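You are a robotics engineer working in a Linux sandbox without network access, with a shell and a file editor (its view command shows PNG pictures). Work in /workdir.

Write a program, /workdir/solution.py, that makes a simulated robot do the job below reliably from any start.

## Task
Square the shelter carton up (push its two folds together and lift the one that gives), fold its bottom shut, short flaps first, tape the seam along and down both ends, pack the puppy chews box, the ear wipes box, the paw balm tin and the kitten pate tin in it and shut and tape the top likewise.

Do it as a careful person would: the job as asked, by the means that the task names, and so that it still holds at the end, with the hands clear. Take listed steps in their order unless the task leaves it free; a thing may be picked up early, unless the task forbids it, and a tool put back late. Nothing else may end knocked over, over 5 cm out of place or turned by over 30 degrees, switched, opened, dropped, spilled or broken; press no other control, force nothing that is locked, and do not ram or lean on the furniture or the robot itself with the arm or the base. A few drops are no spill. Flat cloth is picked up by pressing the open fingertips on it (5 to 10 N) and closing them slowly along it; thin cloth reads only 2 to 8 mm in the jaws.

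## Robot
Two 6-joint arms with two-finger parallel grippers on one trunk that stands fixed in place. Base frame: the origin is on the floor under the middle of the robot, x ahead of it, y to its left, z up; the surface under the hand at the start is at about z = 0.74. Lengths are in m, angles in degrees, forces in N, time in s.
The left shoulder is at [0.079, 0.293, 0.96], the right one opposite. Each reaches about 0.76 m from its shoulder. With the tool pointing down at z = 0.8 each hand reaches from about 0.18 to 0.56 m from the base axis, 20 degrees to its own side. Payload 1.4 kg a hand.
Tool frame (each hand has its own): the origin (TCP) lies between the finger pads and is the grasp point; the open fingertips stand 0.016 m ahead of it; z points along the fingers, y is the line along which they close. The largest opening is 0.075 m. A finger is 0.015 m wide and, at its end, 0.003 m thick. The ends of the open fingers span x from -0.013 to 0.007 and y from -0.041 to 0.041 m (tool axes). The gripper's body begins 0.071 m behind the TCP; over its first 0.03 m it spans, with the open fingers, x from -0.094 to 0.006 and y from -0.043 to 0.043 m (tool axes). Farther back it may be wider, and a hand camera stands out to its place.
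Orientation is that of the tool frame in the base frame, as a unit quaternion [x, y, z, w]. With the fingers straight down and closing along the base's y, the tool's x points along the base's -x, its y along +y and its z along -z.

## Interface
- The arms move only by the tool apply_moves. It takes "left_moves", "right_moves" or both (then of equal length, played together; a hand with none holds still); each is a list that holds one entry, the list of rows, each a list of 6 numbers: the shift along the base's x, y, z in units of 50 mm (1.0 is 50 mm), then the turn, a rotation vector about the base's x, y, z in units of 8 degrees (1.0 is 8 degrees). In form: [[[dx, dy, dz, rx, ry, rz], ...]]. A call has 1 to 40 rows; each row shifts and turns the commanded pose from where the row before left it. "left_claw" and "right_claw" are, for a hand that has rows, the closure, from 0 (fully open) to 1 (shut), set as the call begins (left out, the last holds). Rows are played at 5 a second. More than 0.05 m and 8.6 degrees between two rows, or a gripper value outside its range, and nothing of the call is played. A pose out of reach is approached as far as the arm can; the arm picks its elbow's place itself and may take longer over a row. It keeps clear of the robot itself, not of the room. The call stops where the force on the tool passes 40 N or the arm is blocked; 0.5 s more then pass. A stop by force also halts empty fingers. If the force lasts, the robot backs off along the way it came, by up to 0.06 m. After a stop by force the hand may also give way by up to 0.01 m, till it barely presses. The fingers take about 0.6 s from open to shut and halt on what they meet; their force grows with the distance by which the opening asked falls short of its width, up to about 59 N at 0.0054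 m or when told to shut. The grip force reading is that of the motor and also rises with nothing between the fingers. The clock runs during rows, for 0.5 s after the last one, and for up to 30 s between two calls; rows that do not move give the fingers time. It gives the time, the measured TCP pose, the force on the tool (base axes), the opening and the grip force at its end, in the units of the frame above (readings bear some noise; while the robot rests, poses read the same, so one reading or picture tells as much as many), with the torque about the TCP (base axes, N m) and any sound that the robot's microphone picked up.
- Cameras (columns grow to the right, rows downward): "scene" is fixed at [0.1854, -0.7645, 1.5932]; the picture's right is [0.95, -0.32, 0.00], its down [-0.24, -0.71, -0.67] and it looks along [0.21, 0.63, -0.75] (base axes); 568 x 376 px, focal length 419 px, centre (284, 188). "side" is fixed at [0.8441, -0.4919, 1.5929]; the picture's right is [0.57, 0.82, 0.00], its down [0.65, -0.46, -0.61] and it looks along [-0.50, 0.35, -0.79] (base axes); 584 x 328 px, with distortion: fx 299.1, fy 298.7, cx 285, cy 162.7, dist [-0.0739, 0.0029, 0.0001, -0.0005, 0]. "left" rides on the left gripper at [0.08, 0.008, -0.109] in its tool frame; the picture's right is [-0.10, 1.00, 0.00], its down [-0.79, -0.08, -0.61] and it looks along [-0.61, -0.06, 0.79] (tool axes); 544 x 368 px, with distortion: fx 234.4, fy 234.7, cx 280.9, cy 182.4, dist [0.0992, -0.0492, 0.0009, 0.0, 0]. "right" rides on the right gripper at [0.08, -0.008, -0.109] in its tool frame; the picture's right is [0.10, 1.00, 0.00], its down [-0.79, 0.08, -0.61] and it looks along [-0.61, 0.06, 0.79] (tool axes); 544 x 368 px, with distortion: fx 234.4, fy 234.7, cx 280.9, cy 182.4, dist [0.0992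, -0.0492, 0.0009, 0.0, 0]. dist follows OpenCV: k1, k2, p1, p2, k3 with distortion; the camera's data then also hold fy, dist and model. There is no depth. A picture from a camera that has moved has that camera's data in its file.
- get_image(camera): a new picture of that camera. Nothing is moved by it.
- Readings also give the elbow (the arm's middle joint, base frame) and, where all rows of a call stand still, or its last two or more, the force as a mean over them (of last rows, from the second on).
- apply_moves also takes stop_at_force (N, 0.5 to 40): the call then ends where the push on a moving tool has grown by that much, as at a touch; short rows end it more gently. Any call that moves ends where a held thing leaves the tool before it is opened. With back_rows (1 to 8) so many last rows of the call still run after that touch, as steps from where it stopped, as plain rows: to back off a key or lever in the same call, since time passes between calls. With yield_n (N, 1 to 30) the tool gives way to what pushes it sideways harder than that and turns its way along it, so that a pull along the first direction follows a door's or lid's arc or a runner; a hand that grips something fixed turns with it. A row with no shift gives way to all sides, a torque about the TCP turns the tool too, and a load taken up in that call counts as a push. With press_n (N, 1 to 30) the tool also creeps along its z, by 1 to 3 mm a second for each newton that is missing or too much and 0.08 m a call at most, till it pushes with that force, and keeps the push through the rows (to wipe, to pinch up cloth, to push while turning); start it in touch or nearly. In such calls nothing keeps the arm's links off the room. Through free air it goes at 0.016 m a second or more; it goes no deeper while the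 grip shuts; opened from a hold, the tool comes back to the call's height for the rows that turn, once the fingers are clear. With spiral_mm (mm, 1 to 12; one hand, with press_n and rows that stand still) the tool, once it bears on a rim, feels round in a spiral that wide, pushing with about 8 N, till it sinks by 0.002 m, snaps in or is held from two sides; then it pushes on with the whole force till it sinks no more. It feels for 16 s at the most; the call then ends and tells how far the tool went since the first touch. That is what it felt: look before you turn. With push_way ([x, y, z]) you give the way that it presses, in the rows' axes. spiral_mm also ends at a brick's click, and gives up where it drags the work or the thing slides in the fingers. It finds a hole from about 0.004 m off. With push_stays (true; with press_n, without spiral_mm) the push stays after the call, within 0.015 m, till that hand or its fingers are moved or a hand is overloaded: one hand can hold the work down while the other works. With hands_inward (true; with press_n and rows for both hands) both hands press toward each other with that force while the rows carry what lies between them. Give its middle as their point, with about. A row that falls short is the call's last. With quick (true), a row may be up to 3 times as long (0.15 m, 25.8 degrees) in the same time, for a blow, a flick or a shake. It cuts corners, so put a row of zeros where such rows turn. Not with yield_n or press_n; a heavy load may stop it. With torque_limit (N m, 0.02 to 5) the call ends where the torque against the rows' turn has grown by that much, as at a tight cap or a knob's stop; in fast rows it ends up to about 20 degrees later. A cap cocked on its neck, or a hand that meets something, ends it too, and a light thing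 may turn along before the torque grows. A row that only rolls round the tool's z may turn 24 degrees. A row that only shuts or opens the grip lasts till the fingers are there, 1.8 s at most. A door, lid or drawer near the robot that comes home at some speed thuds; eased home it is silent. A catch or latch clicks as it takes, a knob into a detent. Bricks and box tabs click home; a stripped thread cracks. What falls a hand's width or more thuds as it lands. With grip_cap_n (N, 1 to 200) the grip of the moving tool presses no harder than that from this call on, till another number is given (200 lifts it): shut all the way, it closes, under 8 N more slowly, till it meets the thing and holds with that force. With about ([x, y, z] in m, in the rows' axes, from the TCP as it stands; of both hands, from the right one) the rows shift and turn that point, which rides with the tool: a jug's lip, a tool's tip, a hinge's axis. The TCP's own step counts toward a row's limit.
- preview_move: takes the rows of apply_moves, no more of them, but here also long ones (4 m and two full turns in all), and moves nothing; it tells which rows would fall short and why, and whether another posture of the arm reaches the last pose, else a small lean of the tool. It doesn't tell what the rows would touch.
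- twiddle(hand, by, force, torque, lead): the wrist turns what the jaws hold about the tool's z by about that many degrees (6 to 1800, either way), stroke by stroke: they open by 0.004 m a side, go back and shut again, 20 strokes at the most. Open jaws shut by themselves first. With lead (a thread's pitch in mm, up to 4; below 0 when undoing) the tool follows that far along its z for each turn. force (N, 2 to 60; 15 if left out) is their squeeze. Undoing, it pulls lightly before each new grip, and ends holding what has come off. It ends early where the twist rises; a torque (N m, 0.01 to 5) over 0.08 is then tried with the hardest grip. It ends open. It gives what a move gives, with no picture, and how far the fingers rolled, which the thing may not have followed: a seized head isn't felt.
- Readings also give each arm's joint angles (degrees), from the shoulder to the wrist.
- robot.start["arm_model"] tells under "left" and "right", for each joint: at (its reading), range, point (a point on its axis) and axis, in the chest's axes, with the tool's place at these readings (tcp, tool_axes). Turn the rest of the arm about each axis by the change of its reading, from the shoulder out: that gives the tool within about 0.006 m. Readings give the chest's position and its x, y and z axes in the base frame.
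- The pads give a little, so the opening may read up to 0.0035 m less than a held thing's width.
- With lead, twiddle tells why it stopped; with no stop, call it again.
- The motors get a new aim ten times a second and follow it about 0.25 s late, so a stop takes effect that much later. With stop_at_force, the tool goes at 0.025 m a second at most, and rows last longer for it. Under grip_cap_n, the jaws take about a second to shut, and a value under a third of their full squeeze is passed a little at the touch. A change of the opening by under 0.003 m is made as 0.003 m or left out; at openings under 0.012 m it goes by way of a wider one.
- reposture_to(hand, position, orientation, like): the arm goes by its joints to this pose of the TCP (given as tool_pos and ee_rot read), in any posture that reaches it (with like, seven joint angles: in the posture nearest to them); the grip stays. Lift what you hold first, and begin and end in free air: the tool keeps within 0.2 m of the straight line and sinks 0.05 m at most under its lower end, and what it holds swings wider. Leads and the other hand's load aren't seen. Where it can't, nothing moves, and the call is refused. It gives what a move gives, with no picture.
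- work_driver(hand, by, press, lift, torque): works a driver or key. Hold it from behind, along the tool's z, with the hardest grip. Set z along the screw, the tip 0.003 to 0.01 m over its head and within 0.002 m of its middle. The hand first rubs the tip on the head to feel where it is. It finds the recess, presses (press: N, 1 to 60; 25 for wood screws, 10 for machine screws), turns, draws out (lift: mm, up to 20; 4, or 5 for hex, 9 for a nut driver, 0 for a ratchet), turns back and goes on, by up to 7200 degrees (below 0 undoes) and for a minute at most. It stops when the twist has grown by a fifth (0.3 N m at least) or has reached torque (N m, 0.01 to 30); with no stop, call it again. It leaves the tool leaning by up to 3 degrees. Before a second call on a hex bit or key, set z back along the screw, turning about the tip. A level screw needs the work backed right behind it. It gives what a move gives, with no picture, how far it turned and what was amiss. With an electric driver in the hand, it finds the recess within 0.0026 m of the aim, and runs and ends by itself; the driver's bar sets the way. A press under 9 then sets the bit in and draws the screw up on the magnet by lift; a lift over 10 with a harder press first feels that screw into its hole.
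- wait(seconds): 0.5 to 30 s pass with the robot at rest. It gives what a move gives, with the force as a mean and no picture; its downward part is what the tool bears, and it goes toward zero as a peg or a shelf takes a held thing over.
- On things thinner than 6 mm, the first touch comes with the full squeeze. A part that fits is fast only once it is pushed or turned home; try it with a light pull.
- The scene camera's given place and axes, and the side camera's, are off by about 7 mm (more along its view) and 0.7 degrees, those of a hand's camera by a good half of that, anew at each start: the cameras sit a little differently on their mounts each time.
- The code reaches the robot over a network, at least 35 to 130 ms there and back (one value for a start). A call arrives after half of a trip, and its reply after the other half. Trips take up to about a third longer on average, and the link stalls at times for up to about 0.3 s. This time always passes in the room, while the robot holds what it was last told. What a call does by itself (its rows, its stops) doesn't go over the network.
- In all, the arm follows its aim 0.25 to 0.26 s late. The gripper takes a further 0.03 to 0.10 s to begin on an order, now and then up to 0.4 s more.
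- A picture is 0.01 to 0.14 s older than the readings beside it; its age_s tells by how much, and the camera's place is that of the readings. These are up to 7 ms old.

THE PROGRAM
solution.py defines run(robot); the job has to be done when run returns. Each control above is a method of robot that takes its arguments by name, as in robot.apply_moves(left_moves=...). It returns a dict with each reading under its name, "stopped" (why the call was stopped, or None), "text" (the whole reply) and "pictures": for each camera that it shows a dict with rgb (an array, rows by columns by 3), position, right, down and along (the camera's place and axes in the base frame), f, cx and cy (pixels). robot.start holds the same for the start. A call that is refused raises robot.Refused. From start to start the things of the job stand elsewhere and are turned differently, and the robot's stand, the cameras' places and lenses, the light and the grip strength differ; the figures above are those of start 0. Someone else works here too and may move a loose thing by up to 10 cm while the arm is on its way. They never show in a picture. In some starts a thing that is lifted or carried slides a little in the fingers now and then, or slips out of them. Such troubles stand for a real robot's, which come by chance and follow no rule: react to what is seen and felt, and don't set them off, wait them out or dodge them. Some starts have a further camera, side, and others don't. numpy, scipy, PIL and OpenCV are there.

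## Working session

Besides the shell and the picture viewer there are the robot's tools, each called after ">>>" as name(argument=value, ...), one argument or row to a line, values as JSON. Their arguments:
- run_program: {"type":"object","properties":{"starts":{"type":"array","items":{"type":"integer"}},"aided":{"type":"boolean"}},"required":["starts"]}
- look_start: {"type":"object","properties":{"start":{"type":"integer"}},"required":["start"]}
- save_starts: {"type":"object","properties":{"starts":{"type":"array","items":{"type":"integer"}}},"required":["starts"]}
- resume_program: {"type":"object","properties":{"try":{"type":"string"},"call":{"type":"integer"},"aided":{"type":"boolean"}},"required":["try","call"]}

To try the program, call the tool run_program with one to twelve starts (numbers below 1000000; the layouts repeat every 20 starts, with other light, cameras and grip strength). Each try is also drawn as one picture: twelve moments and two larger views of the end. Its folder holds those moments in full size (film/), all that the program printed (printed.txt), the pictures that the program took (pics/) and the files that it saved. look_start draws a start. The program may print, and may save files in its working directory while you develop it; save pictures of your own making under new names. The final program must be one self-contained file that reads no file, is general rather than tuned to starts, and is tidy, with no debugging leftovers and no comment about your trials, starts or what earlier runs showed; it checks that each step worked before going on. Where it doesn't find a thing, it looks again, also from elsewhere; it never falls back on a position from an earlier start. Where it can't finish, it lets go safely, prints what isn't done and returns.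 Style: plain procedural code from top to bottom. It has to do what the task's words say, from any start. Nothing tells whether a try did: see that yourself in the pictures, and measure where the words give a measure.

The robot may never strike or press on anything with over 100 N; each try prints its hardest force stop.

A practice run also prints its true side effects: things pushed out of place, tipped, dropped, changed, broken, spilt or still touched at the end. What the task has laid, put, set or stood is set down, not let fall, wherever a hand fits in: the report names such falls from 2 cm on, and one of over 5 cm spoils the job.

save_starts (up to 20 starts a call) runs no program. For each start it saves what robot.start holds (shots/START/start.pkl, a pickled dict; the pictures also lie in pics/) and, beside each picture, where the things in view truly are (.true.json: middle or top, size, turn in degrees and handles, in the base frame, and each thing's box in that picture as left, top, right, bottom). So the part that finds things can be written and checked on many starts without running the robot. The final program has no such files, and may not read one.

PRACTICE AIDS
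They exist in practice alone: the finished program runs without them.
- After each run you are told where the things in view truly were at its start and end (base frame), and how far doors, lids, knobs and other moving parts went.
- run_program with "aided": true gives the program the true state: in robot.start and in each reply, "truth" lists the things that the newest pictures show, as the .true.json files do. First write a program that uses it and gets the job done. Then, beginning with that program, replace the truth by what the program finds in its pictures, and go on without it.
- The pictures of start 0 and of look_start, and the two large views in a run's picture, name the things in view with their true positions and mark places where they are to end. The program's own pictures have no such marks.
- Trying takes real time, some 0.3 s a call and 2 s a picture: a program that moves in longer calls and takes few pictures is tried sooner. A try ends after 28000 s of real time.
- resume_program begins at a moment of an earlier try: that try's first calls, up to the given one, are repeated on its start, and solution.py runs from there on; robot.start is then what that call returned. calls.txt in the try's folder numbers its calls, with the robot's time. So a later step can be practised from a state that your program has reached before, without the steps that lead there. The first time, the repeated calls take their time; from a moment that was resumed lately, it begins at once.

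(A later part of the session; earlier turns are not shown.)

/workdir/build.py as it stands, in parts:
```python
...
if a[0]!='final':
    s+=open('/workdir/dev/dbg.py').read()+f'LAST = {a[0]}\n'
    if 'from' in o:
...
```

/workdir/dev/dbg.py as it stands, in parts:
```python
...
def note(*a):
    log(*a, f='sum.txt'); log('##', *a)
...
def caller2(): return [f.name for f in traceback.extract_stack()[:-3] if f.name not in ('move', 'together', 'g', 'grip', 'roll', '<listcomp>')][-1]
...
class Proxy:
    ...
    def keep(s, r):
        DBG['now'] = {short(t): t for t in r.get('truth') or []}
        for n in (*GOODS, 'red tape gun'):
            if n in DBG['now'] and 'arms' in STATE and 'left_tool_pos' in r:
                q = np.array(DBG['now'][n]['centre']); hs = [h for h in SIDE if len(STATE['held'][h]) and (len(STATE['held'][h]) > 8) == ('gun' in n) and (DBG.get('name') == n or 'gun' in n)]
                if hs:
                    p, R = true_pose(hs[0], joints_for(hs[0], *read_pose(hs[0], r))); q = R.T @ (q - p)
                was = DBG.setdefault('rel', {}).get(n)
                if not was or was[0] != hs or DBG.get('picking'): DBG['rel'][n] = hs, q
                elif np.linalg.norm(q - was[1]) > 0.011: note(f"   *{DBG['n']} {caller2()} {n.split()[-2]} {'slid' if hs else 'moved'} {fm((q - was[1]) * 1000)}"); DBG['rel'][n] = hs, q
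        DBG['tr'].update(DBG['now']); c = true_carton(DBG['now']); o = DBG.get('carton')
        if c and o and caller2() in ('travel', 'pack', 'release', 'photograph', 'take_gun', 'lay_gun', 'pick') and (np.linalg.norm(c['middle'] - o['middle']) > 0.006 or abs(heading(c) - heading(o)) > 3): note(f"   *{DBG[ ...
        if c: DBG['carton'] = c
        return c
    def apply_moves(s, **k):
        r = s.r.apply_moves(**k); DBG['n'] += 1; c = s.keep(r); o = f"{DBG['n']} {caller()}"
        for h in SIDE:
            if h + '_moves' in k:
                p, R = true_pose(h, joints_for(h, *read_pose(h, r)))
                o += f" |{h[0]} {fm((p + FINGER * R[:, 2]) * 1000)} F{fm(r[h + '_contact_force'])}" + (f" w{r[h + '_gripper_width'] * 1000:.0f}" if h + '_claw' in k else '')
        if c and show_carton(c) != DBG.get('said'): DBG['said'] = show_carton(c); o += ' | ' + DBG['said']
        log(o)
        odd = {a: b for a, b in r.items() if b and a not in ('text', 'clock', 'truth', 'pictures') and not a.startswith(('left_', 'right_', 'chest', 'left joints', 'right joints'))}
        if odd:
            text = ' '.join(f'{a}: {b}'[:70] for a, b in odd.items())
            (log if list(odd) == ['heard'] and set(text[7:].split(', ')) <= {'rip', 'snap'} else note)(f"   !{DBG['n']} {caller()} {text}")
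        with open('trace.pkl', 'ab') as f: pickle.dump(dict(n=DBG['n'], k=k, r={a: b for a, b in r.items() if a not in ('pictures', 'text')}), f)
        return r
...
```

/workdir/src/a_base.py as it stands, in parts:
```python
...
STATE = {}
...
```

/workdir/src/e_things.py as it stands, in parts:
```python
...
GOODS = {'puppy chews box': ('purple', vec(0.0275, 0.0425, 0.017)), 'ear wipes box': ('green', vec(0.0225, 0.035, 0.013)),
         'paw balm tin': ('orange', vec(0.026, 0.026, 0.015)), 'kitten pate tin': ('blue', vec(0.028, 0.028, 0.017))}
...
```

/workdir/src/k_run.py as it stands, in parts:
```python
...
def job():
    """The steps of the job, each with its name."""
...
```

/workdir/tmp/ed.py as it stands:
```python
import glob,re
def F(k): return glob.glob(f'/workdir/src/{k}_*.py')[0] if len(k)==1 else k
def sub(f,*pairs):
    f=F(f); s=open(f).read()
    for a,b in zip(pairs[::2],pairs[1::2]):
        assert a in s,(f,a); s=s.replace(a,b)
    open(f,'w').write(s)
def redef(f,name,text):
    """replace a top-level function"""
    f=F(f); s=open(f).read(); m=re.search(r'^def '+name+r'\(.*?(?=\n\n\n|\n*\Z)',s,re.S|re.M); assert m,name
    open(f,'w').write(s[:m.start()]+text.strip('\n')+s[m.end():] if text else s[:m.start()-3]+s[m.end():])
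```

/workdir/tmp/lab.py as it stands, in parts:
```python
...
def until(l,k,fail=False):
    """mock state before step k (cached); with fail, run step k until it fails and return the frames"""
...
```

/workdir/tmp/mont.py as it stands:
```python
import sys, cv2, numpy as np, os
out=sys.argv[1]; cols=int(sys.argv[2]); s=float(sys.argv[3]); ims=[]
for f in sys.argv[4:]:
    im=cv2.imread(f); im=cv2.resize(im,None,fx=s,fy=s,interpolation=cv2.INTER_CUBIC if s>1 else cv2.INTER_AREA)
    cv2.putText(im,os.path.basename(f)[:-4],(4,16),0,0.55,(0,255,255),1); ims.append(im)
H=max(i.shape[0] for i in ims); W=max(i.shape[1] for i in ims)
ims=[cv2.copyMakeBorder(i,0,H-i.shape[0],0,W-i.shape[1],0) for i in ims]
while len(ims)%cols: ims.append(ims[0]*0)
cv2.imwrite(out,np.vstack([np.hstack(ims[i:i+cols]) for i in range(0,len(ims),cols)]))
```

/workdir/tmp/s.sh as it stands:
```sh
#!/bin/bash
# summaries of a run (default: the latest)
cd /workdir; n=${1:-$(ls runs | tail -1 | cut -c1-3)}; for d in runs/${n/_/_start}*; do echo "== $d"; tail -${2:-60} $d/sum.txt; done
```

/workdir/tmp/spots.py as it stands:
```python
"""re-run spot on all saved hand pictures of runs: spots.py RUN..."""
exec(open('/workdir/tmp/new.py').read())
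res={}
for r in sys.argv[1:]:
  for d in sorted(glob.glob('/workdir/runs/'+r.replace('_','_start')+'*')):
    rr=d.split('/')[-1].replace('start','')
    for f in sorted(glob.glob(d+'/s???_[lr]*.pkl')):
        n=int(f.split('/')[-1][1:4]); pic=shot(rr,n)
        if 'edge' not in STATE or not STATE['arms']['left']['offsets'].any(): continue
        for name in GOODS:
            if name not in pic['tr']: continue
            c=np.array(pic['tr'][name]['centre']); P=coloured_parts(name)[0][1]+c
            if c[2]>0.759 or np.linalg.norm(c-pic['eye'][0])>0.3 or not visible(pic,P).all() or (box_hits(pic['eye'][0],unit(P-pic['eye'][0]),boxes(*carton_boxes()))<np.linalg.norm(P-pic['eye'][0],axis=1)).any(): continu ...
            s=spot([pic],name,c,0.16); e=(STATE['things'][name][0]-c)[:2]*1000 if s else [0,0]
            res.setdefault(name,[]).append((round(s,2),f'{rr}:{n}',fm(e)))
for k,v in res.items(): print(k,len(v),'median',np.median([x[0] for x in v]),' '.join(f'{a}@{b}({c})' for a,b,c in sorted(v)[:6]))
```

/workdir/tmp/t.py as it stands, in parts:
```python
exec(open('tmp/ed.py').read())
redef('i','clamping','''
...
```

>>> run_program(
  starts=[0,2,3,4,5,6,9,33],
  aided=true,
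)

```text
start 0: the program ran to its end; ended at 1074 s after 462 calls; force stops 0; side effects: none; picture: runs/062_start0/film.png
truly, at the start (base frame, m): shelter carton middle [0.374, -0.13, 0.742], turned -113.0 degrees; puppy chews box middle [0.456, 0.196, 0.757], turned 136.0 degrees; shelter carton inside top [0.333, -0.113, 0.818], turned -113.0 degrees; ear wipes box middle [0.305, 0.231, 0.753], turned 132.0 degrees; paw balm tin middle [0.321, 0.087, 0.755], turned -167.0 degrees; kitten pate tin middle [0.426, 0.065, 0.757], turned 38.0 degrees; shelter carton back wall middle [0.315, -0.268, 0.751], turned to 178.0 degrees (shut 90.0, open 0.0); shelter carton left wall middle [0.388, -0.098, 0.748], turned to 2.0 degrees (shut 90.0, open 0.0); shelter carton front bottom flap middle [0.293, -0.095, 0.742], turned to 0.0 degrees (shut 90.0, open 0.0); shelter carton front top flap middle [0.456, -0.165, 0.742], turned to 0.0 degrees (shut 90.0, open 0.0); shelter carton back bottom flap middle [0.234, -0.233, 0.751], turned to 0.0 degrees (shut 90.0, open 0.0); shelter carton back top flap middle [0.397, -0.303, 0.751], turned to 0.0 degrees (shut 90.0, open 0.0); shelter carton left bottom flap middle [0.31, -0.064, 0.748], turned to 0.0 degrees (shut 90.0, open 0.0); shelter carton left top flap middle [0.466, -0.131, 0.748], turned to 0.0 degrees (shut 90.0, open 0.0); shelter carton right wall middle [0.301, -0.3, 0.744], turned to 2.0 degrees (shut 90.0, open 0.0); treat tube middle [0.403, 0.371, 0.781], turned -85.0 degrees
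truly, at the end (base frame, m): shelter carton middle [0.468, -0.126, 0.792], turned -52.0 degrees; paw balm tin middle [0.37, -0.171, 0.761], turned 165.0 degrees; kitten pate tin middle [0.411, -0.209, 0.763], turned -65.0 degrees; red tape gun middle [0.402, -0.508, 0.769], turned 8.0 degrees; shelter carton left top flap middle [0.363, -0.115, 0.839], turned to 90.0 degrees (shut 90.0, open 0.0); shelter carton left wall middle [0.339, -0.085, 0.792], turned to 89.8 degrees (shut 90.0, open 0.0); shelter carton back top flap middle [0.377, -0.197, 0.843], turned to 90.3 degrees (shut 90.0, open 0.0); shelter carton front top flap middle [0.438, -0.149, 0.843], turned to 90.3 degrees (shut 90.0, open 0.0); shelter carton back wall middle [0.347, -0.22, 0.792], turned to 90.2 degrees (shut 90.0, open 0.0); shelter carton left bottom flap middle [0.363, -0.115, 0.745], turned to 89.7 degrees (shut 90.0, open 0.0); shelter carton right top flap middle [0.453, -0.231, 0.839], turned to 90.2 degrees (shut 90.0, open 0.0); shelter carton back bottom flap middle [0.377, -0.197, 0.742], turned to 90.0 degrees (shut 90.0, open 0.0); shelter carton right wall middle [0.477, -0.261, 0.792], turned to 89.8 degrees (shut 90.0, open 0.0); shelter carton right bottom flap middle [0.453, -0.231, 0.745], turned to 89.7 degrees (shut 90.0, open 0.0); leaflet middle [0.667, -0.399, 0.873], turned -91.0 degrees; wiring chart middle [0.674, -0.046, 0.873], turned 89.0 degrees
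truly, parts that move: shelter carton back wall turns from 90 (shut) to 0 (open) degrees: 178 at the start, 45 to 178 on the way, 90.2 at the end; shelter carton left wall turns from 90 (shut) to 0 (open) degrees: 2 at the start, 2 to 135 on the way, 89.8 at the end; shelter carton front bottom flap turns from 90 (shut) to 0 (open) degrees: 0 at the start, 0 to 90.3 on the way, 90.2 at the end; shelter carton front top flap turns from 90 (shut) to 0 (open) degrees: 0 at the start, -2.5 to 90.3 on the way, 90.3 at the end; shelter carton back bottom flap turns from 90 (shut) to 0 (open) degrees: 0 at the start, 0 to 90.3 on the way, 90 at the end; shelter carton back top flap turns from 90 (shut) to 0 (open) degrees: 0 at the start, 0 to 90.3 on the way, 90.3 at the end; shelter carton left bottom flap turns from 90 (shut) to 0 (open) degrees: 0 at the start, 0 to 155.9 on the way, 89.7 at the end; shelter carton left top flap turns from 90 (shut) to 0 (open) degrees: 0 at the start, 0 to 138.9 on the way, 90 at the end

start 2: the program ran to its end; ended at 729 s after 298 calls; force stops 0; side effects: none; picture: runs/062_start2/film.png
truly, at the start (base frame, m): shelter carton middle [0.373, -0.189, 0.742], turned -109.0 degrees; puppy chews box middle [0.38, 0.032, 0.757], turned 7.0 degrees; shelter carton inside top [0.331, -0.174, 0.818], turned -109.0 degrees; ear wipes box middle [0.297, 0.158, 0.753], turned -58.0 degrees; paw balm tin middle [0.252, 0.057, 0.755], turned 100.0 degrees; kitten pate tin middle [0.497, 0.043, 0.757], turned 0.0 degrees; keeper cap middle [0.306, 0.428, 0.749], turned -99.0 degrees; spinner base middle [0.447, 0.528, 0.756], turned -92.0 degrees; shelter carton back wall middle [0.323, -0.33, 0.751], turned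 to 178.0 degrees (shut 90.0, open 0.0); shelter carton back top flap middle [0.407, -0.36, 0.751], turned to 0.0 degrees (shut 90.0, open 0.0); shelter carton front top flap middle [0.457, -0.219, 0.742], turned to 0.0 degrees (shut 90.0, open 0.0); shelter carton left wall middle [0.385, -0.156, 0.748], turned to 2.0 degrees (shut 90.0, open 0.0); shelter carton left top flap middle [0.465, -0.184, 0.748], turned to 0.0 degrees (shut 90.0, open 0.0); shelter carton right wall middle [0.311, -0.364, 0.744], turned to 2.0 degrees (shut 90.0, open 0.0); shelter carton back bottom flap middle [0.239, -0.301, 0.751], turned to 0.0 degrees (shut 90.0, open 0.0); shelter carton front bottom flap middle [0.289, -0.159, 0.742], turned to 0.0 degrees (shut 90.0, open 0.0)
truly, at the end (base frame, m): shelter carton middle [0.454, -0.167, 0.792], turned -92.0 degrees; puppy chews box middle [0.345, 0.073, 0.757], turned 8.0 degrees; shelter carton inside top [0.377, -0.165, 0.748], turned -92.0 degrees; ear wipes box middle [0.297, 0.158, 0.753], turned -58.0 degrees; paw balm tin middle [0.252, 0.057, 0.755], turned 100.0 degrees; kitten pate tin middle [0.497, 0.043, 0.757], turned 0.0 degrees; shelter carton left top flap middle [0.38, -0.054, 0.877], turned to 0.0 degrees (shut 90.0, open 0.0); shelter carton left wall middle [0.38, -0.054, 0.792], turned to 89.6 degrees (shut 90.0, open 0.0); shelter carton back top flap middle [0.301, -0.164, 0.881], turned to 1.3 degrees (shut 90.0, open 0.0); shelter carton left bottom flap middle [0.38, -0.092, 0.746], turned to 89.9 degrees (shut 90.0, open 0.0); shelter carton back wall middle [0.3, -0.164, 0.792], turned to 90.4 degrees (shut 90.0, open 0.0); treat tube middle [0.277, 0.289, 0.781], turned -89.0 degrees; treat tube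 middle [0.387, 0.28, 0.781], turned -86.0 degrees; shelter carton front top flap middle [0.453, -0.167, 0.881], turned to 0.8 degrees (shut 90.0, open 0.0); shelter carton back bottom flap middle [0.339, -0.165, 0.742], turned to 90.2 degrees (shut 90.0, open 0.0); treat tube middle [0.496, 0.256, 0.781], turned -100.0 degrees
truly, parts that move: shelter carton back wall turns from 90 (shut) to 0 (open) degrees: 178 at the start, 45 to 178 on the way, 90.4 at the end; shelter carton back top flap turns from 90 (shut) to 0 (open) degrees: 0 at the start, 0 to 2.3 on the way, 1.3 at the end; shelter carton front top flap turns from 90 (shut) to 0 (open) degrees: 0 at the start, -0.5 to 1.5 on the way, 0.8 at the end; shelter carton left wall turns from 90 (shut) to 0 (open) degrees: 2 at the start, 2 to 135 on the way, 89.6 at the end; shelter carton left top flap turns from 90 (shut) to 0 (open) degrees: 0 at the start, 0 to 0 on the way, 0 at the end; shelter carton right wall turns from 90 (shut) to 0 (open) degrees: 2 at the start, 2 to 90 on the way, 89.6 at the end; shelter carton back bottom flap turns from 90 (shut) to 0 (open) degrees: 0 at the start, -1.5 to 90.3 on the way, 90.2 at the end; shelter carton front bottom flap turns from 90 (shut) to 0 (open) degrees: 0 at the start, -1.5 to 90.3 on the way, 90.2 at the end

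start 3: the program ran to its end; ended at 1034 s after 444 calls; force stops 6, the hardest at 46 N; side effects: none; picture: runs/062_start3/film.png
truly, at the start (base frame, m): shelter carton middle [0.4, -0.167, 0.742], turned -94.0 degrees; puppy chews box middle [0.404, 0.138, 0.757], turned -15.0 degrees; shelter carton inside top [0.356, -0.164, 0.818], turned -94.0 degrees; ear wipes box middle [0.523, -0.012, 0.753], turned -94.0 degrees; paw balm tin middle [0.52, 0.178, 0.755], turned -80.0 degrees; kitten pate tin middle [0.309, 0.133, 0.757], turned 27.0 degrees; shelter carton left bottom flap middle [0.318, -0.126, 0.748], turned to 0.0 degrees (shut 90.0, open 0.0); shelter carton left wall middle [0.402, -0.132, 0.748], turned to 2.0 degrees (shut 90.0, open 0.0); shelter carton front bottom flap middle [0.312, -0.161, 0.742], turned to 0.0 degrees (shut 90.0, open 0.0); shelter carton left top flap middle [0.487, -0.137, 0.748], turned to 0.0 degrees (shut 90.0, open 0.0); shelter carton front top flap middle [0.489, -0.173, 0.742], turned to 0.0 degrees (shut 90.0, open 0.0); shelter carton back bottom flap middle [0.302, -0.311, 0.751], turned to 0.0 degrees (shut 90.0, open 0.0); shelter carton back wall middle [0.391, -0.316, 0.751], turned to 178.0 degrees (shut 90.0, open 0.0); treat tube middle [0.336, 0.308, 0.781], turned -91.0 degrees; keeper cap middle [0.368, 0.447, 0.749], turned -101.0 degrees; shelter carton back top flap middle [0.479, -0.322, 0.751], turned to 0.0 degrees (shut 90.0, open 0.0)
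truly, at the end (base frame, m): shelter carton middle [0.488, -0.192, 0.792], turned -126.0 degrees; puppy chews box middle [0.482, -0.136, 0.764], turned -36.0 degrees; shelter carton right top flap middle [0.382, -0.207, 0.847], turned to 78.7 degrees (shut 90.0, open 0.0); shelter carton back top flap middle [0.366, -0.104, 0.881], turned to 4.9 degrees (shut 90.0, open 0.0); shelter carton left top flap middle [0.469, -0.086, 0.847], turned to 78.9 degrees (shut 90.0, open 0.0); shelter carton right wall middle [0.36, -0.237, 0.792], turned to 89.9 degrees (shut 90.0, open 0.0); shelter carton left wall middle [0.491, -0.056, 0.792], turned to 89.9 degrees (shut 90.0, open 0.0); shelter carton front top flap middle [0.486, -0.19, 0.881], turned to 4.7 degrees (shut 90.0, open 0.0); shelter carton back wall middle [0.364, -0.102, 0.792], turned to 90.1 degrees (shut 90.0, open 0.0); shelter carton left bottom flap middle [0.469, -0.087, 0.745], turned to 89.7 degrees (shut 90.0, open 0.0); treat tube middle [0.445, 0.296, 0.781], turned -88.0 degrees; red tape gun middle [0.37, -0.613, 0.769], turned 14.0 degrees; treat tube middle [0.554, 0.269, 0.781], turned -102.0 degrees; wiring chart middle [0.694, -0.134, 0.873], turned 86.0 degrees; treat tube middle [0.336, 0.308, 0.781], turned -91.0 degrees; leaflet middle [0.669, -0.486, 0.873], turned -94.0 degrees
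truly, parts that move: shelter carton left bottom flap turns from 90 (shut) to 0 (open) degrees: 0 at the start, 0 to 156.2 on the way, 89.7 at the end; shelter carton left wall turns from 90 (shut) to 0 (open) degrees: 2 at the start, 2 to 135 on the way, 89.9 at the end; shelter carton front bottom flap turns from 90 (shut) to 0 (open) degrees: 0 at the start, -1.5 to 90.3 on the way, 90.1 at the end; shelter carton left top flap turns from 90 (shut) to 0 (open) degrees: 0 at the start, 0 to 138.9 on the way, 78.9 at the end; shelter carton front top flap turns from 90 (shut) to 0 (open) degrees: 0 at the start, -7.1 to 8.9 on the way, 4.7 at the end; shelter carton back bottom flap turns from 90 (shut) to 0 (open) degrees: 0 at the start, -1.5 to 90.3 on the way, 90.1 at the end; shelter carton back wall turns from 90 (shut) to 0 (open) degrees: 178 at the start, 45 to 178 on the way, 90.1 at the end; shelter carton back top flap turns from 90 (shut) to 0 (open) degrees: 0 at the start, -6.1 to 14 on the way, 4.9 at the end
The tape holds the bottom shut, but part of the seam still looks bare.

start 4: the program ran to its end; ended at 273 s after 134 calls; force stops 0; side effects: none; picture: runs/062_start4/film.png
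truly, at the start (base frame, m): shelter carton middle [0.431, -0.218, 0.742], turned -103.0 degrees; puppy chews box middle [0.358, -0.02, 0.757], turned -55.0 degrees; shelter carton inside top [0.388, -0.208, 0.818], turned -103.0 degrees; ear wipes box middle [0.491, 0.192, 0.753], turned 89.0 degrees; paw balm tin middle [0.407, 0.088, 0.755], turned -6.0 degrees; kitten pate tin middle [0.484, 0.015, 0.757], turned 65.0 degrees; keeper cap middle [0.429, 0.429, 0.749], turned -103.0 degrees; shelter carton left bottom flap middle [0.357, -0.165, 0.748], turned to 0.0 degrees (shut 90.0, open 0.0); shelter carton front bottom flap middle [0.345, -0.198, 0.742], turned to 0.0 degrees (shut 90.0, open 0.0); treat tube middle [0.391, 0.292, 0.781], turned -93.0 degrees; shelter carton left wall middle [0.44, -0.184, 0.748], turned to 2.0 degrees (shut 90.0, open 0.0); shelter carton back bottom flap middle [0.311, -0.344, 0.751], turned to 0.0 degrees (shut 90.0, open 0.0); shelter carton back wall middle [0.397, -0.364, 0.751], turned to 178.0 degrees (shut 90.0, open 0.0); shelter carton right bottom flap middle [0.306, -0.379, 0.744], turned to -0.0 degrees (shut 90.0, open 0.0); treat tube middle [0.5, 0.276, 0.781], turned -90.0 degrees; spinner base middle [0.576, 0.519, 0.756], turned -96.0 degrees
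truly, at the end (base frame, m): shelter carton middle [0.319, -0.188, 0.866], turned -15.0 degrees; puppy chews box middle [0.318, 0.146, 0.757], turned -145.0 degrees; shelter carton inside top [0.339, -0.114, 0.911], turned -15.0 degrees; ear wipes box middle [0.491, 0.192, 0.753], turned 89.0 degrees; paw balm tin middle [0.407, 0.088, 0.755], turned -6.0 degrees; kitten pate tin middle [0.358, 0.017, 0.757], turned 65.0 degrees; shelter carton front bottom flap middle [0.319, -0.187, 0.955], turned to 0.2 degrees (shut 90.0, open 0.0); shelter carton back bottom flap middle [0.447, -0.106, 0.955], turned to 1.4 degrees (shut 90.0, open 0.0); shelter carton left bottom flap middle [0.276, -0.116, 0.951], turned to 1.0 degrees (shut 90.0, open 0.0); shelter carton right bottom flap middle [0.49, -0.177, 0.951], turned to -0.1 degrees (shut 90.0, open 0.0); shelter carton back wall middle [0.447, -0.105, 0.866], turned to 132.8 degrees (shut 90.0, open 0.0); shelter carton left wall middle [0.276, -0.115, 0.866], turned to 47.2 degrees (shut 90.0, open 0.0); shelter carton right wall middle [0.49, -0.177, 0.866], turned to 47.2 degrees (shut 90.0, open 0.0); shelter carton front top flap middle [0.319, -0.188, 0.778], turned to -0.2 degrees (shut 90.0, open 0.0); shelter carton left top flap middle [0.276, -0.115, 0.782], turned to 0.0 degrees (shut 90.0, open 0.0); shelter carton back top flap middle [0.447, -0.104, 0.778], turned to -0.7 degrees (shut 90.0, open 0.0)
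truly, parts that move: shelter carton left bottom flap turns from 90 (shut) to 0 (open) degrees: 0 at the start, 0 to 1.2 on the way, 1 at the end; shelter carton front bottom flap turns from 90 (shut) to 0 (open) degrees: 0 at the start, -0.4 to 0.6 on the way, 0.2 at the end; shelter carton left wall turns from 90 (shut) to 0 (open) degrees: 2 at the start, 2 to 135 on the way, 47.2 at the end; shelter carton back bottom flap turns from 90 (shut) to 0 (open) degrees: 0 at the start, 0 to 3.3 on the way, 1.4 at the end; shelter carton back wall turns from 90 (shut) to 0 (open) degrees: 178 at the start, 45 to 178 on the way, 132.8 at the end; shelter carton right bottom flap turns from 90 (shut) to 0 (open) degrees: -0 at the start, -2.3 to -0 on the way, -0.1 at the end; shelter carton right wall turns from 90 (shut) to 0 (open) degrees: 2 at the start, 2 to 88.7 on the way, 47.2 at the end; shelter carton left top flap turns from 90 (shut) to 0 (open) degrees: 0 at the start, 0 to 0 on the way, 0 at the end

start 5: the program ran to its end; ended at 847 s after 405 calls; force stops 0; side effects: none; picture: runs/062_start5/film.png
truly, at the start (base frame, m): shelter carton middle [0.391, -0.176, 0.742], turned -95.0 degrees; puppy chews box middle [0.329, 0.032, 0.757], turned 178.0 degrees; shelter carton inside top [0.347, -0.172, 0.818], turned -95.0 degrees; ear wipes box middle [0.45, 0.142, 0.753], turned -89.0 degrees; paw balm tin middle [0.562, 0.003, 0.755], turned 87.0 degrees; kitten pate tin middle [0.532, 0.102, 0.757], turned 172.0 degrees; keeper cap middle [0.372, 0.438, 0.749], turned -102.0 degrees; treat tube middle [0.337, 0.3, 0.781], turned -92.0 degrees; shelter carton left wall middle [0.394, -0.141, 0.748], turned to 2.0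 degrees (shut 90.0, open 0.0); shelter carton back wall middle [0.378, -0.326, 0.751], turned to 178.0 degrees (shut 90.0, open 0.0); shelter carton front bottom flap middle [0.303, -0.169, 0.742], turned to 0.0 degrees (shut 90.0, open 0.0); shelter carton left bottom flap middle [0.31, -0.134, 0.748], turned to 0.0 degrees (shut 90.0, open 0.0); shelter carton front top flap middle [0.48, -0.184, 0.742], turned to 0.0 degrees (shut 90.0, open 0.0); shelter carton left top flap middle [0.479, -0.149, 0.748], turned to 0.0 degrees (shut 90.0, open 0.0); shelter carton back bottom flap middle [0.29, -0.318, 0.751], turned to 0.0 degrees (shut 90.0, open 0.0); shelter carton back top flap middle [0.467, -0.333, 0.751], turned to 0.0 degrees (shut 90.0, open 0.0)
truly, at the end (base frame, m): shelter carton middle [0.485, -0.173, 0.792], turned -92.0 degrees; paw balm tin middle [0.334, 0.052, 0.755], turned 146.0 degrees; kitten pate tin middle [0.323, -0.009, 0.768], turned 170.0 degrees; treat tube middle [0.337, 0.3, 0.781], turned -92.0 degrees; treat tube middle [0.446, 0.286, 0.781], turned -89.0 degrees; treat tube middle [0.554, 0.256, 0.781], turned -103.0 degrees; keeper cap middle [0.372, 0.438, 0.749], turned -102.0 degrees; shelter carton left top flap middle [0.412, -0.059, 0.877], turned to 0.0 degrees (shut 90.0, open 0.0); shelter carton left wall middle [0.412, -0.059, 0.792], turned to 89.5 degrees (shut 90.0, open 0.0); red tape gun middle [0.354, -0.61, 0.769], turned 6.0 degrees; spinner base middle [0.518, 0.531, 0.756], turned -95.0 degrees; shelter carton right top flap middle [0.404, -0.284, 0.877], turned to -1.5 degrees (shut 90.0, open 0.0); leaflet middle [0.716, 0.201, 0.873], turned 85.0 degrees; shelter carton back top flap middle [0.332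, -0.169, 0.881], turned to 1.3 degrees (shut 90.0, open 0.0); shelter carton right wall middle [0.404, -0.283, 0.792], turned to 89.5 degrees (shut 90.0, open 0.0); shelter carton front top flap middle [0.485, -0.173, 0.881], turned to 0.4 degrees (shut 90.0, open 0.0)
truly, parts that move: shelter carton left wall turns from 90 (shut) to 0 (open) degrees: 2 at the start, 2 to 135 on the way, 89.5 at the end; shelter carton back wall turns from 90 (shut) to 0 (open) degrees: 178 at the start, 45 to 178 on the way, 90.5 at the end; shelter carton front bottom flap turns from 90 (shut) to 0 (open) degrees: 0 at the start, 0 to 90.3 on the way, 90.2 at the end; shelter carton left bottom flap turns from 90 (shut) to 0 (open) degrees: 0 at the start, 0 to 154.3 on the way, 89.9 at the end; shelter carton front top flap turns from 90 (shut) to 0 (open) degrees: 0 at the start, -0.6 to 1.9 on the way, 0.4 at the end; shelter carton left top flap turns from 90 (shut) to 0 (open) degrees: 0 at the start, 0 to 0 on the way, 0 at the end; shelter carton back bottom flap turns from 90 (shut) to 0 (open) degrees: 0 at the start, 0 to 90.3 on the way, 90.2 at the end; shelter carton back top flap turns from 90 (shut) to 0 (open) degrees: 0 at the start, 0 to 3.3 on the way, 1.3 at the end

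start 6: the program ran to its end; ended at 245 s after 122 calls; force stops 0; side effects: none; picture: runs/062_start6/film.png
truly, at the start (base frame, m): shelter carton middle [0.301, -0.112, 0.742], turned -93.0 degrees; puppy chews box middle [0.237, 0.051, 0.757], turned 89.0 degrees; shelter carton inside top [0.257, -0.11, 0.818], turned -93.0 degrees; ear wipes box middle [0.4, 0.222, 0.753], turned -54.0 degrees; paw balm tin middle [0.203, 0.237, 0.755], turned -23.0 degrees; kitten pate tin middle [0.334, 0.127, 0.757], turned 6.0 degrees; shelter carton left wall middle [0.303, -0.077, 0.748], turned to 2.0 degrees (shut 90.0, open 0.0); shelter carton left top flap middle [0.388, -0.081, 0.748], turned to 0.0 degrees (shut 90.0, open 0.0); shelter carton left bottom flap middle [0.218, -0.073, 0.748], turned to 0.0 degrees (shut 90.0, open 0.0); shelter carton front top flap middle [0.39, -0.116, 0.742], turned to 0.0 degrees (shut 90.0, open 0.0); shelter carton front bottom flap middle [0.213, -0.108, 0.742], turned to 0.0 degrees (shut 90.0, open 0.0); shelter carton back wall middle [0.294, -0.261, 0.751], turned to 178.0 degrees (shut 90.0, open 0.0); shelter carton back top flap middle [0.383, -0.266, 0.751], turned to 0.0 degrees (shut 90.0, open 0.0); shelter carton back bottom flap middle [0.205, -0.257, 0.751], turned to 0.0 degrees (shut 90.0, open 0.0); treat tube middle [0.355, 0.356, 0.781], turned -86.0 degrees; treat tube middle [0.246, 0.366, 0.781], turned -89.0 degrees
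truly, at the end (base frame, m): shelter carton middle [0.334, -0.138, 0.742], turned -93.0 degrees; puppy chews box middle [0.237, 0.051, 0.757], turned 89.0 degrees; shelter carton inside top [0.289, -0.136, 0.818], turned -93.0 degrees; ear wipes box middle [0.4, 0.222, 0.753], turned -54.0 degrees; paw balm tin middle [0.203, 0.237, 0.755], turned -23.0 degrees; kitten pate tin middle [0.334, 0.127, 0.757], turned 6.0 degrees; shelter carton back bottom flap middle [0.243, -0.181, 0.888], turned to 0.1 degrees (shut 90.0, open 0.0); shelter carton back wall middle [0.331, -0.185, 0.888], turned to 108.4 degrees (shut 90.0, open 0.0); shelter carton left wall middle [0.338, -0.05, 0.815], turned to 71.6 degrees (shut 90.0, open 0.0); shelter carton left bottom flap middle [0.253, -0.046, 0.815], turned to 0.0 degrees (shut 90.0, open 0.0); shelter carton back top flap middle [0.42, -0.19, 0.888], turned to 0.0 degrees (shut 90.0, open 0.0); shelter carton right bottom flap middle [0.242, -0.269, 0.814], turned to 0.0 degrees (shut 90.0, open 0.0); shelter carton right wall middle [0.327, -0.274, 0.814], turned to 71.6 degrees (shut 90.0, open 0.0); shelter carton left top flap middle [0.423, -0.054, 0.815], turned to 0.0 degrees (shut 90.0, open 0.0); shelter carton right top flap middle [0.412, -0.278, 0.814], turned to 0.0 degrees (shut 90.0, open 0.0); shelter carton front bottom flap middle [0.245, -0.134, 0.742], turned to 0.3 degrees (shut 90.0, open 0.0)
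truly, parts that move: shelter carton left wall turns from 90 (shut) to 0 (open) degrees: 2 at the start, 2 to 135 on the way, 71.6 at the end; shelter carton left top flap turns from 90 (shut) to 0 (open) degrees: 0 at the start, 0 to 0 on the way, 0 at the end; shelter carton left bottom flap turns from 90 (shut) to 0 (open) degrees: 0 at the start, 0 to 0 on the way, 0 at the end; shelter carton front top flap turns from 90 (shut) to 0 (open) degrees: 0 at the start, 0 to 1.3 on the way, 1.2 at the end; shelter carton front bottom flap turns from 90 (shut) to 0 (open) degrees: 0 at the start, 0 to 0.3 on the way, 0.3 at the end; shelter carton back wall turns from 90 (shut) to 0 (open) degrees: 178 at the start, 45 to 178 on the way, 108.4 at the end; shelter carton back top flap turns from 90 (shut) to 0 (open) degrees: 0 at the start, 0 to 0 on the way, 0 at the end; shelter carton back bottom flap turns from 90 (shut) to 0 (open) degrees: 0 at the start, 0 to 0.1 on the way, 0.1 at the end

start 9: the program ran to its end; ended at 111 s after 55 calls; force stops 0; side effects: none; picture: runs/062_start9/film.png
truly, at the start (base frame, m): puppy chews box middle [0.471, 0.225, 0.757], turned 22.0 degrees; shelter carton inside top [0.461, -0.051, 0.818], turned -108.0 degrees; ear wipes box middle [0.618, 0.245, 0.753], turned 81.0 degrees; paw balm tin middle [0.383, 0.169, 0.755], turned -66.0 degrees; kitten pate tin middle [0.621, 0.147, 0.757], turned -138.0 degrees; shelter carton back bottom flap middle [0.372, -0.18, 0.751], turned to 0.0 degrees (shut 90.0, open 0.0); shelter carton front bottom flap middle [0.419, -0.037, 0.742], turned to 0.0 degrees (shut 90.0, open 0.0); shelter carton left bottom flap middle [0.433, -0.005, 0.748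], turned to 0.0 degrees (shut 90.0, open 0.0); shelter carton right bottom flap middle [0.365, -0.214, 0.744], turned to -0.0 degrees (shut 90.0, open 0.0); shelter carton back wall middle [0.456, -0.207, 0.751], turned to 178.0 degrees (shut 90.0, open 0.0); shelter carton left wall middle [0.514, -0.032, 0.748], turned to 2.0 degrees (shut 90.0, open 0.0); shelter carton right wall middle [0.445, -0.241, 0.744], turned to 2.0 degrees (shut 90.0, open 0.0); treat tube middle [0.381, 0.375, 0.781], turned -83.0 degrees; shelter carton back top flap middle [0.541, -0.235, 0.751], turned to 0.0 degrees (shut 90.0, open 0.0); shelter carton front top flap middle [0.587, -0.093, 0.742], turned to 0.0 degrees (shut 90.0, open 0.0); shelter carton left top flap middle [0.595, -0.058, 0.748], turned to 0.0 degrees (shut 90.0, open 0.0)
truly, at the end (base frame, m): puppy chews box middle [0.471, 0.225, 0.757], turned 22.0 degrees; shelter carton inside top [0.461, -0.051, 0.818], turned -108.0 degrees; ear wipes box middle [0.618, 0.245, 0.753], turned 81.0 degrees; paw balm tin middle [0.383, 0.169, 0.755], turned -66.0 degrees; kitten pate tin middle [0.621, 0.147, 0.757], turned -138.0 degrees; treat tube middle [0.381, 0.375, 0.781], turned -83.0 degrees; treat tube middle [0.491, 0.378, 0.781], turned -80.0 degrees; treat tube middle [0.603, 0.366, 0.781], turned -94.0 degrees; keeper cap middle [0.394, 0.516, 0.749], turned -93.0 degrees; leaflet middle [0.771, 0.337, 0.873], turned 94.0 degrees; shelter carton left bottom flap middle [0.433, -0.005, 0.748], turned to 0.0 degrees (shut 90.0, open 0.0); spinner base middle [0.523, 0.631, 0.756], turned -86.0 degrees; shelter carton front bottom flap middle [0.419, -0.037, 0.742], turned to 0.0 degrees (shut 90.0, open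 0.0); shelter carton left wall middle [0.514, -0.032, 0.748], turned to 2.0 degrees (shut 90.0, open 0.0); red tape gun middle [0.531, -0.462, 0.769], turned 7.0 degrees
truly, parts that move: shelter carton back bottom flap turns from 90 (shut) to 0 (open) degrees: 0 at the start, 0 to 0 on the way, 0 at the end; shelter carton front bottom flap turns from 90 (shut) to 0 (open) degrees: 0 at the start, 0 to 0 on the way, 0 at the end; shelter carton left bottom flap turns from 90 (shut) to 0 (open) degrees: 0 at the start, 0 to 0 on the way, 0 at the end; shelter carton right bottom flap turns from 90 (shut) to 0 (open) degrees: -0 at the start, -0 to -0 on the way, -0 at the end; shelter carton back wall turns from 90 (shut) to 0 (open) degrees: 178 at the start, 178 to 178 on the way, 178 at the end; shelter carton left wall turns from 90 (shut) to 0 (open) degrees: 2 at the start, 2 to 2 on the way, 2 at the end; shelter carton right wall turns from 90 (shut) to 0 (open) degrees: 2 at the start, 2 to 2 on the way, 2 at the end; shelter carton back top flap turns from 90 (shut) to 0 (open) degrees: 0 at the start, 0 to 0 on the way, 0 at the end

start 33: the program ran to its end; ended at 714 s after 317 calls; force stops 0; side effects: none; picture: runs/062_start33/film.png
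truly, at the start (base frame, m): puppy chews box middle [0.353, 0.031, 0.757], turned -100.0 degrees; shelter carton inside top [0.361, -0.139, 0.818], turned -86.0 degrees; ear wipes box middle [0.434, 0.219, 0.753], turned -98.0 degrees; paw balm tin middle [0.369, 0.136, 0.755], turned 14.0 degrees; kitten pate tin middle [0.464, 0.13, 0.757], turned -68.0 degrees; shelter carton left bottom flap middle [0.318, -0.107, 0.748], turned to 0.0 degrees (shut 90.0, open 0.0); keeper cap middle [0.291, 0.468, 0.749], turned -93.0 degrees; shelter carton front bottom flap middle [0.317, -0.142, 0.742], turned to 0.0 degrees (shut 90.0, open 0.0); spinner base middle [0.421, 0.582, 0.756], turned -86.0 degrees; shelter carton left wall middle [0.403, -0.101, 0.748], turned to 2.0 degrees (shut 90.0, open 0.0); treat tube middle [0.388, 0.329, 0.781], turned -80.0 degrees; treat tube middle [0.278, 0.326, 0.781], turned -83.0 degrees; shelter carton back bottom flap middle [0.327, -0.292, 0.751], turned to 0.0 degrees (shut 90.0, open 0.0); shelter carton left top flap middle [0.487, -0.095, 0.748], turned to 0.0 degrees (shut 90.0, open 0.0); shelter carton front top flap middle [0.494, -0.13, 0.742], turned to 0.0 degrees (shut 90.0, open 0.0); shelter carton back wall middle [0.415, -0.286, 0.751], turned to 178.0 degrees (shut 90.0, open 0.0)
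truly, at the end (base frame, m): shelter carton middle [0.489, -0.167, 0.792], turned -87.0 degrees; puppy chews box middle [0.452, -0.126, 0.764], turned -1.0 degrees; ear wipes box middle [0.465, -0.209, 0.76], turned -179.0 degrees; paw balm tin middle [0.386, -0.151, 0.761], turned 19.0 degrees; kitten pate tin middle [0.398, -0.205, 0.764], turned -104.0 degrees; shelter carton left top flap middle [0.408, -0.098, 0.843], turned to 83.5 degrees (shut 90.0, open 0.0); shelter carton back top flap middle [0.336, -0.176, 0.881], turned to 1.3 degrees (shut 90.0, open 0.0); shelter carton right top flap middle [0.416, -0.245, 0.839], turned to 89.7 degrees (shut 90.0, open 0.0); shelter carton left wall middle [0.406, -0.06, 0.792], turned to 89.7 degrees (shut 90.0, open 0.0); shelter carton front top flap middle [0.488, -0.167, 0.881], turned to 0.6 degrees (shut 90.0, open 0.0); shelter carton right wall middle [0.418, -0.283, 0.792], turned to 89.7 degrees (shut 90.0, open 0.0); shelter carton back wall middle [0.335, -0.176, 0.792], turned to 90.3 degrees (shut 90.0, open 0.0); shelter carton left bottom flap middle [0.408, -0.098, 0.746], turned to 89.8 degrees (shut 90.0, open 0.0); shelter carton right bottom flap middle [0.416, -0.245, 0.746], turned to 89.8 degrees (shut 90.0, open 0.0); shelter carton back bottom flap middle [0.373, -0.174, 0.742], turned to 90.1 degrees (shut 90.0, open 0.0); wiring chart middle [0.692, -0.065, 0.873], turned 94.0 degrees
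truly, parts that move: shelter carton left bottom flap turns from 90 (shut) to 0 (open) degrees: 0 at the start, 0 to 154.8 on the way, 89.8 at the end; shelter carton front bottom flap turns from 90 (shut) to 0 (open) degrees: 0 at the start, 0 to 90.3 on the way, 90.2 at the end; shelter carton left wall turns from 90 (shut) to 0 (open) degrees: 2 at the start, 2 to 135 on the way, 89.7 at the end; shelter carton back bottom flap turns from 90 (shut) to 0 (open) degrees: 0 at the start, 0 to 90.3 on the way, 90.1 at the end; shelter carton left top flap turns from 90 (shut) to 0 (open) degrees: 0 at the start, 0 to 138.8 on the way, 83.5 at the end; shelter carton front top flap turns from 90 (shut) to 0 (open) degrees: 0 at the start, -0.6 to 0.7 on the way, 0.6 at the end; shelter carton back wall turns from 90 (shut) to 0 (open) degrees: 178 at the start, 45 to 178 on the way, 90.3 at the end; shelter carton back top flap turns from 90 (shut) to 0 (open) degrees: 0 at the start, 0 to 2.3 on the way, 1.3 at the end
```

```bash
cd /workdir; tmp/s.sh
```

```text
== runs/062_start0
[0@0]   37 calibrated 0.79 look 0.00 err -2,1,0
[1@43][2@53][3@53][4@63][5@99][6@110][7@119][8@128][9@139]   *154 lay_tape tape slid -2,-9,-8
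   *171 lay_tape tape slid 1,11,-1
[10@186][11@208][12@219]   224 spot chews 0.57 err 1,1 a-1
   *241 release chews slid -3,2,15
[13@246]   *268 release wipes slid 3,3,15
[14@273]   *286 release balm slid 6,-3,15
[15@291]   *304 release pate slid 5,6,16
[16@309][17@336][18@345]   *349 carry chews moved -40,9,0
   *349 carry wipes moved 9,28,0
   *349 carry balm moved -11,-20,0
   *349 carry pate moved 15,-6,0
[19@356]   *371 lay_tape tape slid -3,-10,-6
   *388 lay_tape tape slid 1,11,-1
   404 bare 2
   *419 lay_tape tape slid -3,-9,-7
   *436 lay_tape tape slid 1,11,0
   452 bare 1
[20@452]   *461 lay_gun tape slid -2,-11,1
END @462 t1074
== runs/062_start2
[0@0]   37 calibrated 0.79 look 0.00 err -3,0,0
[1@43][2@53][3@53]   56 spot chews 0.49 err -4,9 a-0
[4@63][5@100][6@111][7@120][8@129][9@140]   *169 lay_tape tape slid 1,10,-6
   *178 travel tape slid 0,-10,5
[10@188][11@210][12@221]   227 spot chews 0.49 err -6,10 a1
   227 pick chews right 187,0,0 False
   233 spot chews 0.52 err -7,10 a1
   233 pick chews right 187,0,0 False
   239 spot chews 0.52 err -6,9 a2
   239 pick chews right 187,0,0 False
   242 spot chews 0.54 err -2,0 a-0
   247 spot chews 0.52 err -7,9 a2
   247 pick chews right 188,0,0 False
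   250 spot chews 0.59 err -2,0 a-1
   255 spot chews 0.49 err -6,11 a1
   255 pick chews right 188,0,0 False
   258 spot chews 0.57 err -2,0 a-1
   263 spot chews 0.58 err -6,10 a2
   263 pick chews right 187,0,0 False
   266 spot chews 0.52 err -2,0 a-0
   271 spot chews 0.51 err -7,11 a2
   271 pick chews right 188,0,0 False
   274 spot chews 0.58 err -2,-1 a-1
   279 spot chews 0.53 err -6,10 a2
   279 pick chews right 188,0,0 False
   285 spot chews 0.54 err -6,9 a1
   285 pick chews right 188,0,0 False
   288 spot chews 0.59 err -1,0 a-1
   293 spot chews 0.51 err -7,10 a2
   293 pick chews right 188,0,0 False
   296 spot chews 0.57 err -2,-1 a-1
FAIL @298 Failed('the puppy chews box could not be packed') pack:1200
== runs/062_start3
   !374 release stops so far: 1, the hardest at 41 N
   !375 release stops so far: 1, the hardest at 41 N
   !376 travel stops so far: 1, the hardest at 41 N
   !377 travel stops so far: 1, the hardest at 41 N
   !379 pick stops so far: 1, the hardest at 41 N
   !380 pick stops so far: 1, the hardest at 41 N
   !381 pick stops so far: 1, the hardest at 41 N
   !382 travel stops so far: 1, the hardest at 41 N
   !383 pack stops so far: 1, the hardest at 41 N
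   !384 pack stops so far: 1, the hardest at 41 N
   *385 release balm slid 6,-2,15
   !385 release stops so far: 1, the hardest at 41 N
   !386 release stops so far: 1, the hardest at 41 N
[15@390]   !391 travel stops so far: 1, the hardest at 41 N
   !392 travel stops so far: 1, the hardest at 41 N
   !394 travel stops so far: 1, the hardest at 41 N
   !395 travel stops so far: 1, the hardest at 41 N
   !397 pick stops so far: 1, the hardest at 41 N
   !398 pick stops so far: 1, the hardest at 41 N
   !399 pick stops so far: 1, the hardest at 41 N
   !400 travel stops so far: 1, the hardest at 41 N
   !401 pack stops so far: 1, the hardest at 41 N
   !402 pack stops so far: 1, the hardest at 41 N
   *403 release pate slid 5,1,22
   !403 release stops so far: 1, the hardest at 41 N
   !404 release stops so far: 1, the hardest at 41 N
[16@408]   !409 travel stops so far: 1, the hardest at 41 N
   !410 travel stops so far: 1, the hardest at 41 N
   !411 push_short_flaps stops so far: 1, the hardest at 41 N
   !412 push_short_flaps stops so far: 1, the hardest at 41 N
   !413 travel stops so far: 1, the hardest at 41 N
   !415 travel stops so far: 1, the hardest at 41 N
[17@417]   !418 travel stops so far: 1, the hardest at 41 N
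   !419 travel stops so far: 1, the hardest at 41 N
   !420 push_long_flaps stopped: stopped in row 24 (left hand): the force on the tool passed i stops so far: 2, the hardest at 46 N stopped in row 24 (left hand): the force on the tool passed its limit 
   *421 push_long_flaps chews moved 14,-2,0
   !421 push_long_flaps stops so far: 2, the hardest at 46 N
   !422 travel stops so far: 2, the hardest at 46 N
   !424 travel stops so far: 2, the hardest at 46 N
   !427 travel stops so far: 2, the hardest at 46 N
   !428 travel stops so far: 2, the hardest at 46 N
   !429 push_long_flaps stopped: stopped in row 21 (left hand): the force on the tool passed i stops so far: 3, the hardest at 46 N stopped in row 21 (left hand): the force on the tool passed its limit 
   *430 push_long_flaps wipes moved 2,-11,0
   !430 push_long_flaps stopped: stopped in row 8 (left hand): the force on the tool passed it stops so far: 4, the hardest at 46 N stopped in row 8 (left hand): the force on the tool passed its limit a
   *431 travel chews moved 21,-4,0
   *431 travel wipes moved -6,14,0
   *431 travel pate moved -1,31,0
   *431 travel carton moved 12,20,0 y-17
   !431 travel stops so far: 4, the hardest at 46 N
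   !433 travel stops so far: 4, the hardest at 46 N
   435 look 0.58 err 3,-2,2 y0 s-3 f2,0,10,19 TRUE C 421,-154,792 y-29 p90 r-0 s90 b90,90,90,90 t4,5,79,79
   !436 travel stops so far: 4, the hardest at 46 N
   !437 travel stops so far: 4, the hardest at 46 N
   *438 push_long_flaps wipes moved -14,1,0
   !438 push_long_flaps stopped: stopped in row 23 (left hand): the force on the tool passed i stops so far: 5, the hardest at 46 N stopped in row 23 (left hand): the force on the tool passed its limit 
   !439 push_long_flaps stopped: stopped in row 8 (left hand): the force on the tool passed it stops so far: 6, the hardest at 46 N stopped in row 8 (left hand): the force on the tool passed its limit a
   *440 travel carton moved 4,11,0 y-7
   !440 travel stops so far: 6, the hardest at 46 N
   !442 travel stops so far: 6, the hardest at 46 N
FAIL @444 Failed('the long flaps do not stay folded') fold_long_flaps:1606
== runs/062_start33
[0@0]   37 calibrated 0.78 look 0.00 err -1,-3,0
[1@43][2@53][3@53][4@53][5@87][6@98][7@107][8@116][9@127]   *156 lay_tape tape slid -3,11,0
   *165 travel tape slid 5,-9,4
[10@175][11@186][12@197]   *210 release chews slid -8,0,12
[13@215]   !224 travel stopped: stopped in row 8 (left hand): the held thing left the tool; t stopped in row 8 (left hand): the held thing left the tool; the comman
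   *225 travel wipes slid 23,7,15
   *226 travel wipes slid -24,-10,-15
   *240 release wipes slid 4,3,15
[14@245]   *258 release balm slid 7,-5,17
[15@263]   *285 release pate slid 6,5,15
[16@290]FAIL @317 Failed('the short flaps do not stay folded') fold_short_flaps:1597
== runs/062_start4
[0@0]   37 calibrated 0.76 look 0.00 err -1,-1,0
[1@43][2@53][3@53]   56 spot chews 0.48 err 3,4 a1
[4@72][5@109][6@120]FAIL @134 Failed('the carton is not recognised') look_at_carton:1028<fold_short_flaps:1594
== runs/062_start5
[0@0]   37 calibrated 0.77 look 0.00 err -3,-1,0
[1@43][2@53][3@53][4@53][5@89][6@100][7@109][8@118][9@129]   *170 lay_gun tape slid 12,5,-14
   176 bare 5
[10@223]   !224 travel left hand out of reach, approached as far as the arm can: row 20 (row 
[11@236][12@247]   *259 release chews slid -4,1,13
[13@264]   272 pick wipes left 91,-15,0 False
   *295 release wipes slid 1,2,15
[14@300]   !317 travel stopped: stopped in row 1 (right hand): the held thing left the tool;  stopped in row 1 (right hand): the held thing left the tool; the comma
   *318 travel balm slid -13,9,24
   *319 travel balm slid -150,129,151
[15@325]   *335 shift_good pate slid 5,1,-19
   340 spot pate 0.43 err -2,5 a0
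   340 pick pate right 150,-12,0 False
   342 spot kitten pate tin FAILED
   344 spot kitten pate tin FAILED
   346 spot pate 0.31 err 8,12 a0
   357 spot pate 0.54 err 17,315 a0
   359 spot kitten pate tin FAILED
   359 pick pate left 220,30,0 False
   361 spot pate 0.42 err 27,312 a0
   363 spot pate 0.73 err 24,348 a0
   365 spot pate 0.37 err 15,313 a0
   365 pick pate left 140,0,-10 False
   367 spot pate 0.49 err 26,309 a0
   369 spot pate 0.73 err 22,347 a0
   371 spot kitten pate tin FAILED
   371 pick pate left 160,15,0 False
   373 spot pate 0.55 err 25,303 a0
   375 spot pate 0.72 err 24,348 a0
   377 spot pate 0.42 err 17,324 a0
   377 pick pate left 140,0,-10 False
   379 spot pate 0.37 err 18,311 a0
   381 spot pate 0.72 err 23,346 a0
   383 spot pate 0.40 err 18,325 a0
   383 pick pate left 140,0,-10 False
   385 spot pate 0.46 err 17,311 a0
   387 spot pate 0.72 err 23,346 a0
   389 spot pate 0.40 err 18,325 a0
   389 pick pate left 140,0,-10 False
   391 spot pate 0.45 err 17,312 a0
   393 spot pate 0.72 err 24,346 a0
   395 spot pate 0.37 err 18,326 a0
   395 pick pate left 140,0,-10 False
   397 spot pate 0.45 err 17,312 a0
   399 spot pate 0.73 err 24,345 a0
   401 spot kitten pate tin FAILED
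   401 pick pate left 140,0,-10 False
   403 spot pate 0.54 err 25,304 a0
   405 spot pate 0.73 err 23,348 a0
FAIL @405 Failed('the kitten pate tin could not be packed') pack:1200
== runs/062_start6
[0@0]   37 calibrated 0.75 look 0.00 err -1,-3,0
[1@43][2@53][3@53][4@53][5@89]   !104 carry right hand out of reach, approached as far as the arm can: row 7 (row 
   !105 carry right hand out of reach, approached as far as the arm can: row 1 (row 
FAIL @122 Failed('no posture to carry the carton') carry:1490<tip_over:1514
== runs/062_start9
[0@0]   37 calibrated 0.75 look 0.00 err -4,-1,0
   43 spot paw balm tin FAILED
   55 spot paw balm tin FAILED
FAIL @55 Failed('the paw balm tin is not found') search:942<survey:928
```

```bash
cd /workdir
python3 - <<'EOF'
exec(open('tmp/ed.py').read())
sub('dev/dbg.py',"'left joints', 'right joints'))}","'left joints', 'right joints', 'stops so far', 'stopped in'))}",
"elif np.linalg.norm(q - was[1]) > 0.011: note(","elif np.linalg.norm(q - was[1]) > 0.011: (log if (caller2() == 'release' and np.linalg.norm(q - was[1]) < 0.022) or ('gun' in n and hs and np.linalg.norm(q - was[1]) < 0.016) or (not hs and n in GOODS and n not in STATE['things']) else note)(")
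EOF
grep -v "stops so far: 1, the hardest at 41 N$" runs/062_start3/sum.txt | head -12 | cut -c1-200; python3 tmp/mont.py /tmp/m.png 4 0.72 runs/062_start2/s{056,227,242}*.png runs/062_start9/s0{43,41}*.png runs/062_start5/s340*.png runs/062_start33/s{314,316}*.png
```

```text
[0@0]   37 calibrated 0.79 look 0.00 err 0,-6,0
[1@43]   45 spot gun 0.76 err 1,-9 a1
[2@53][3@53][4@63][5@98][6@109][7@118][8@127][9@138]   *151 travel tape slid 2,15,0
   !168 lay_tape right hand out of reach, approached as far as the arm can: row 7 (row 
   *176 travel tape slid -2,-14,0
   185 bare 4
   *204 travel tape slid 1,15,0
   *229 travel tape slid -1,-15,1
   238 bare 4
   !250 hold_flaps stopped: stopped in row 1 (left hand): the force on the tool passed it stops so far: 1, the hardest at 41 N stopped in row 1 (left hand): the force on the tool passed its limit a
   *251 travel tape slid 2,14,0
   *276 travel tape slid -1,-14,-1
```

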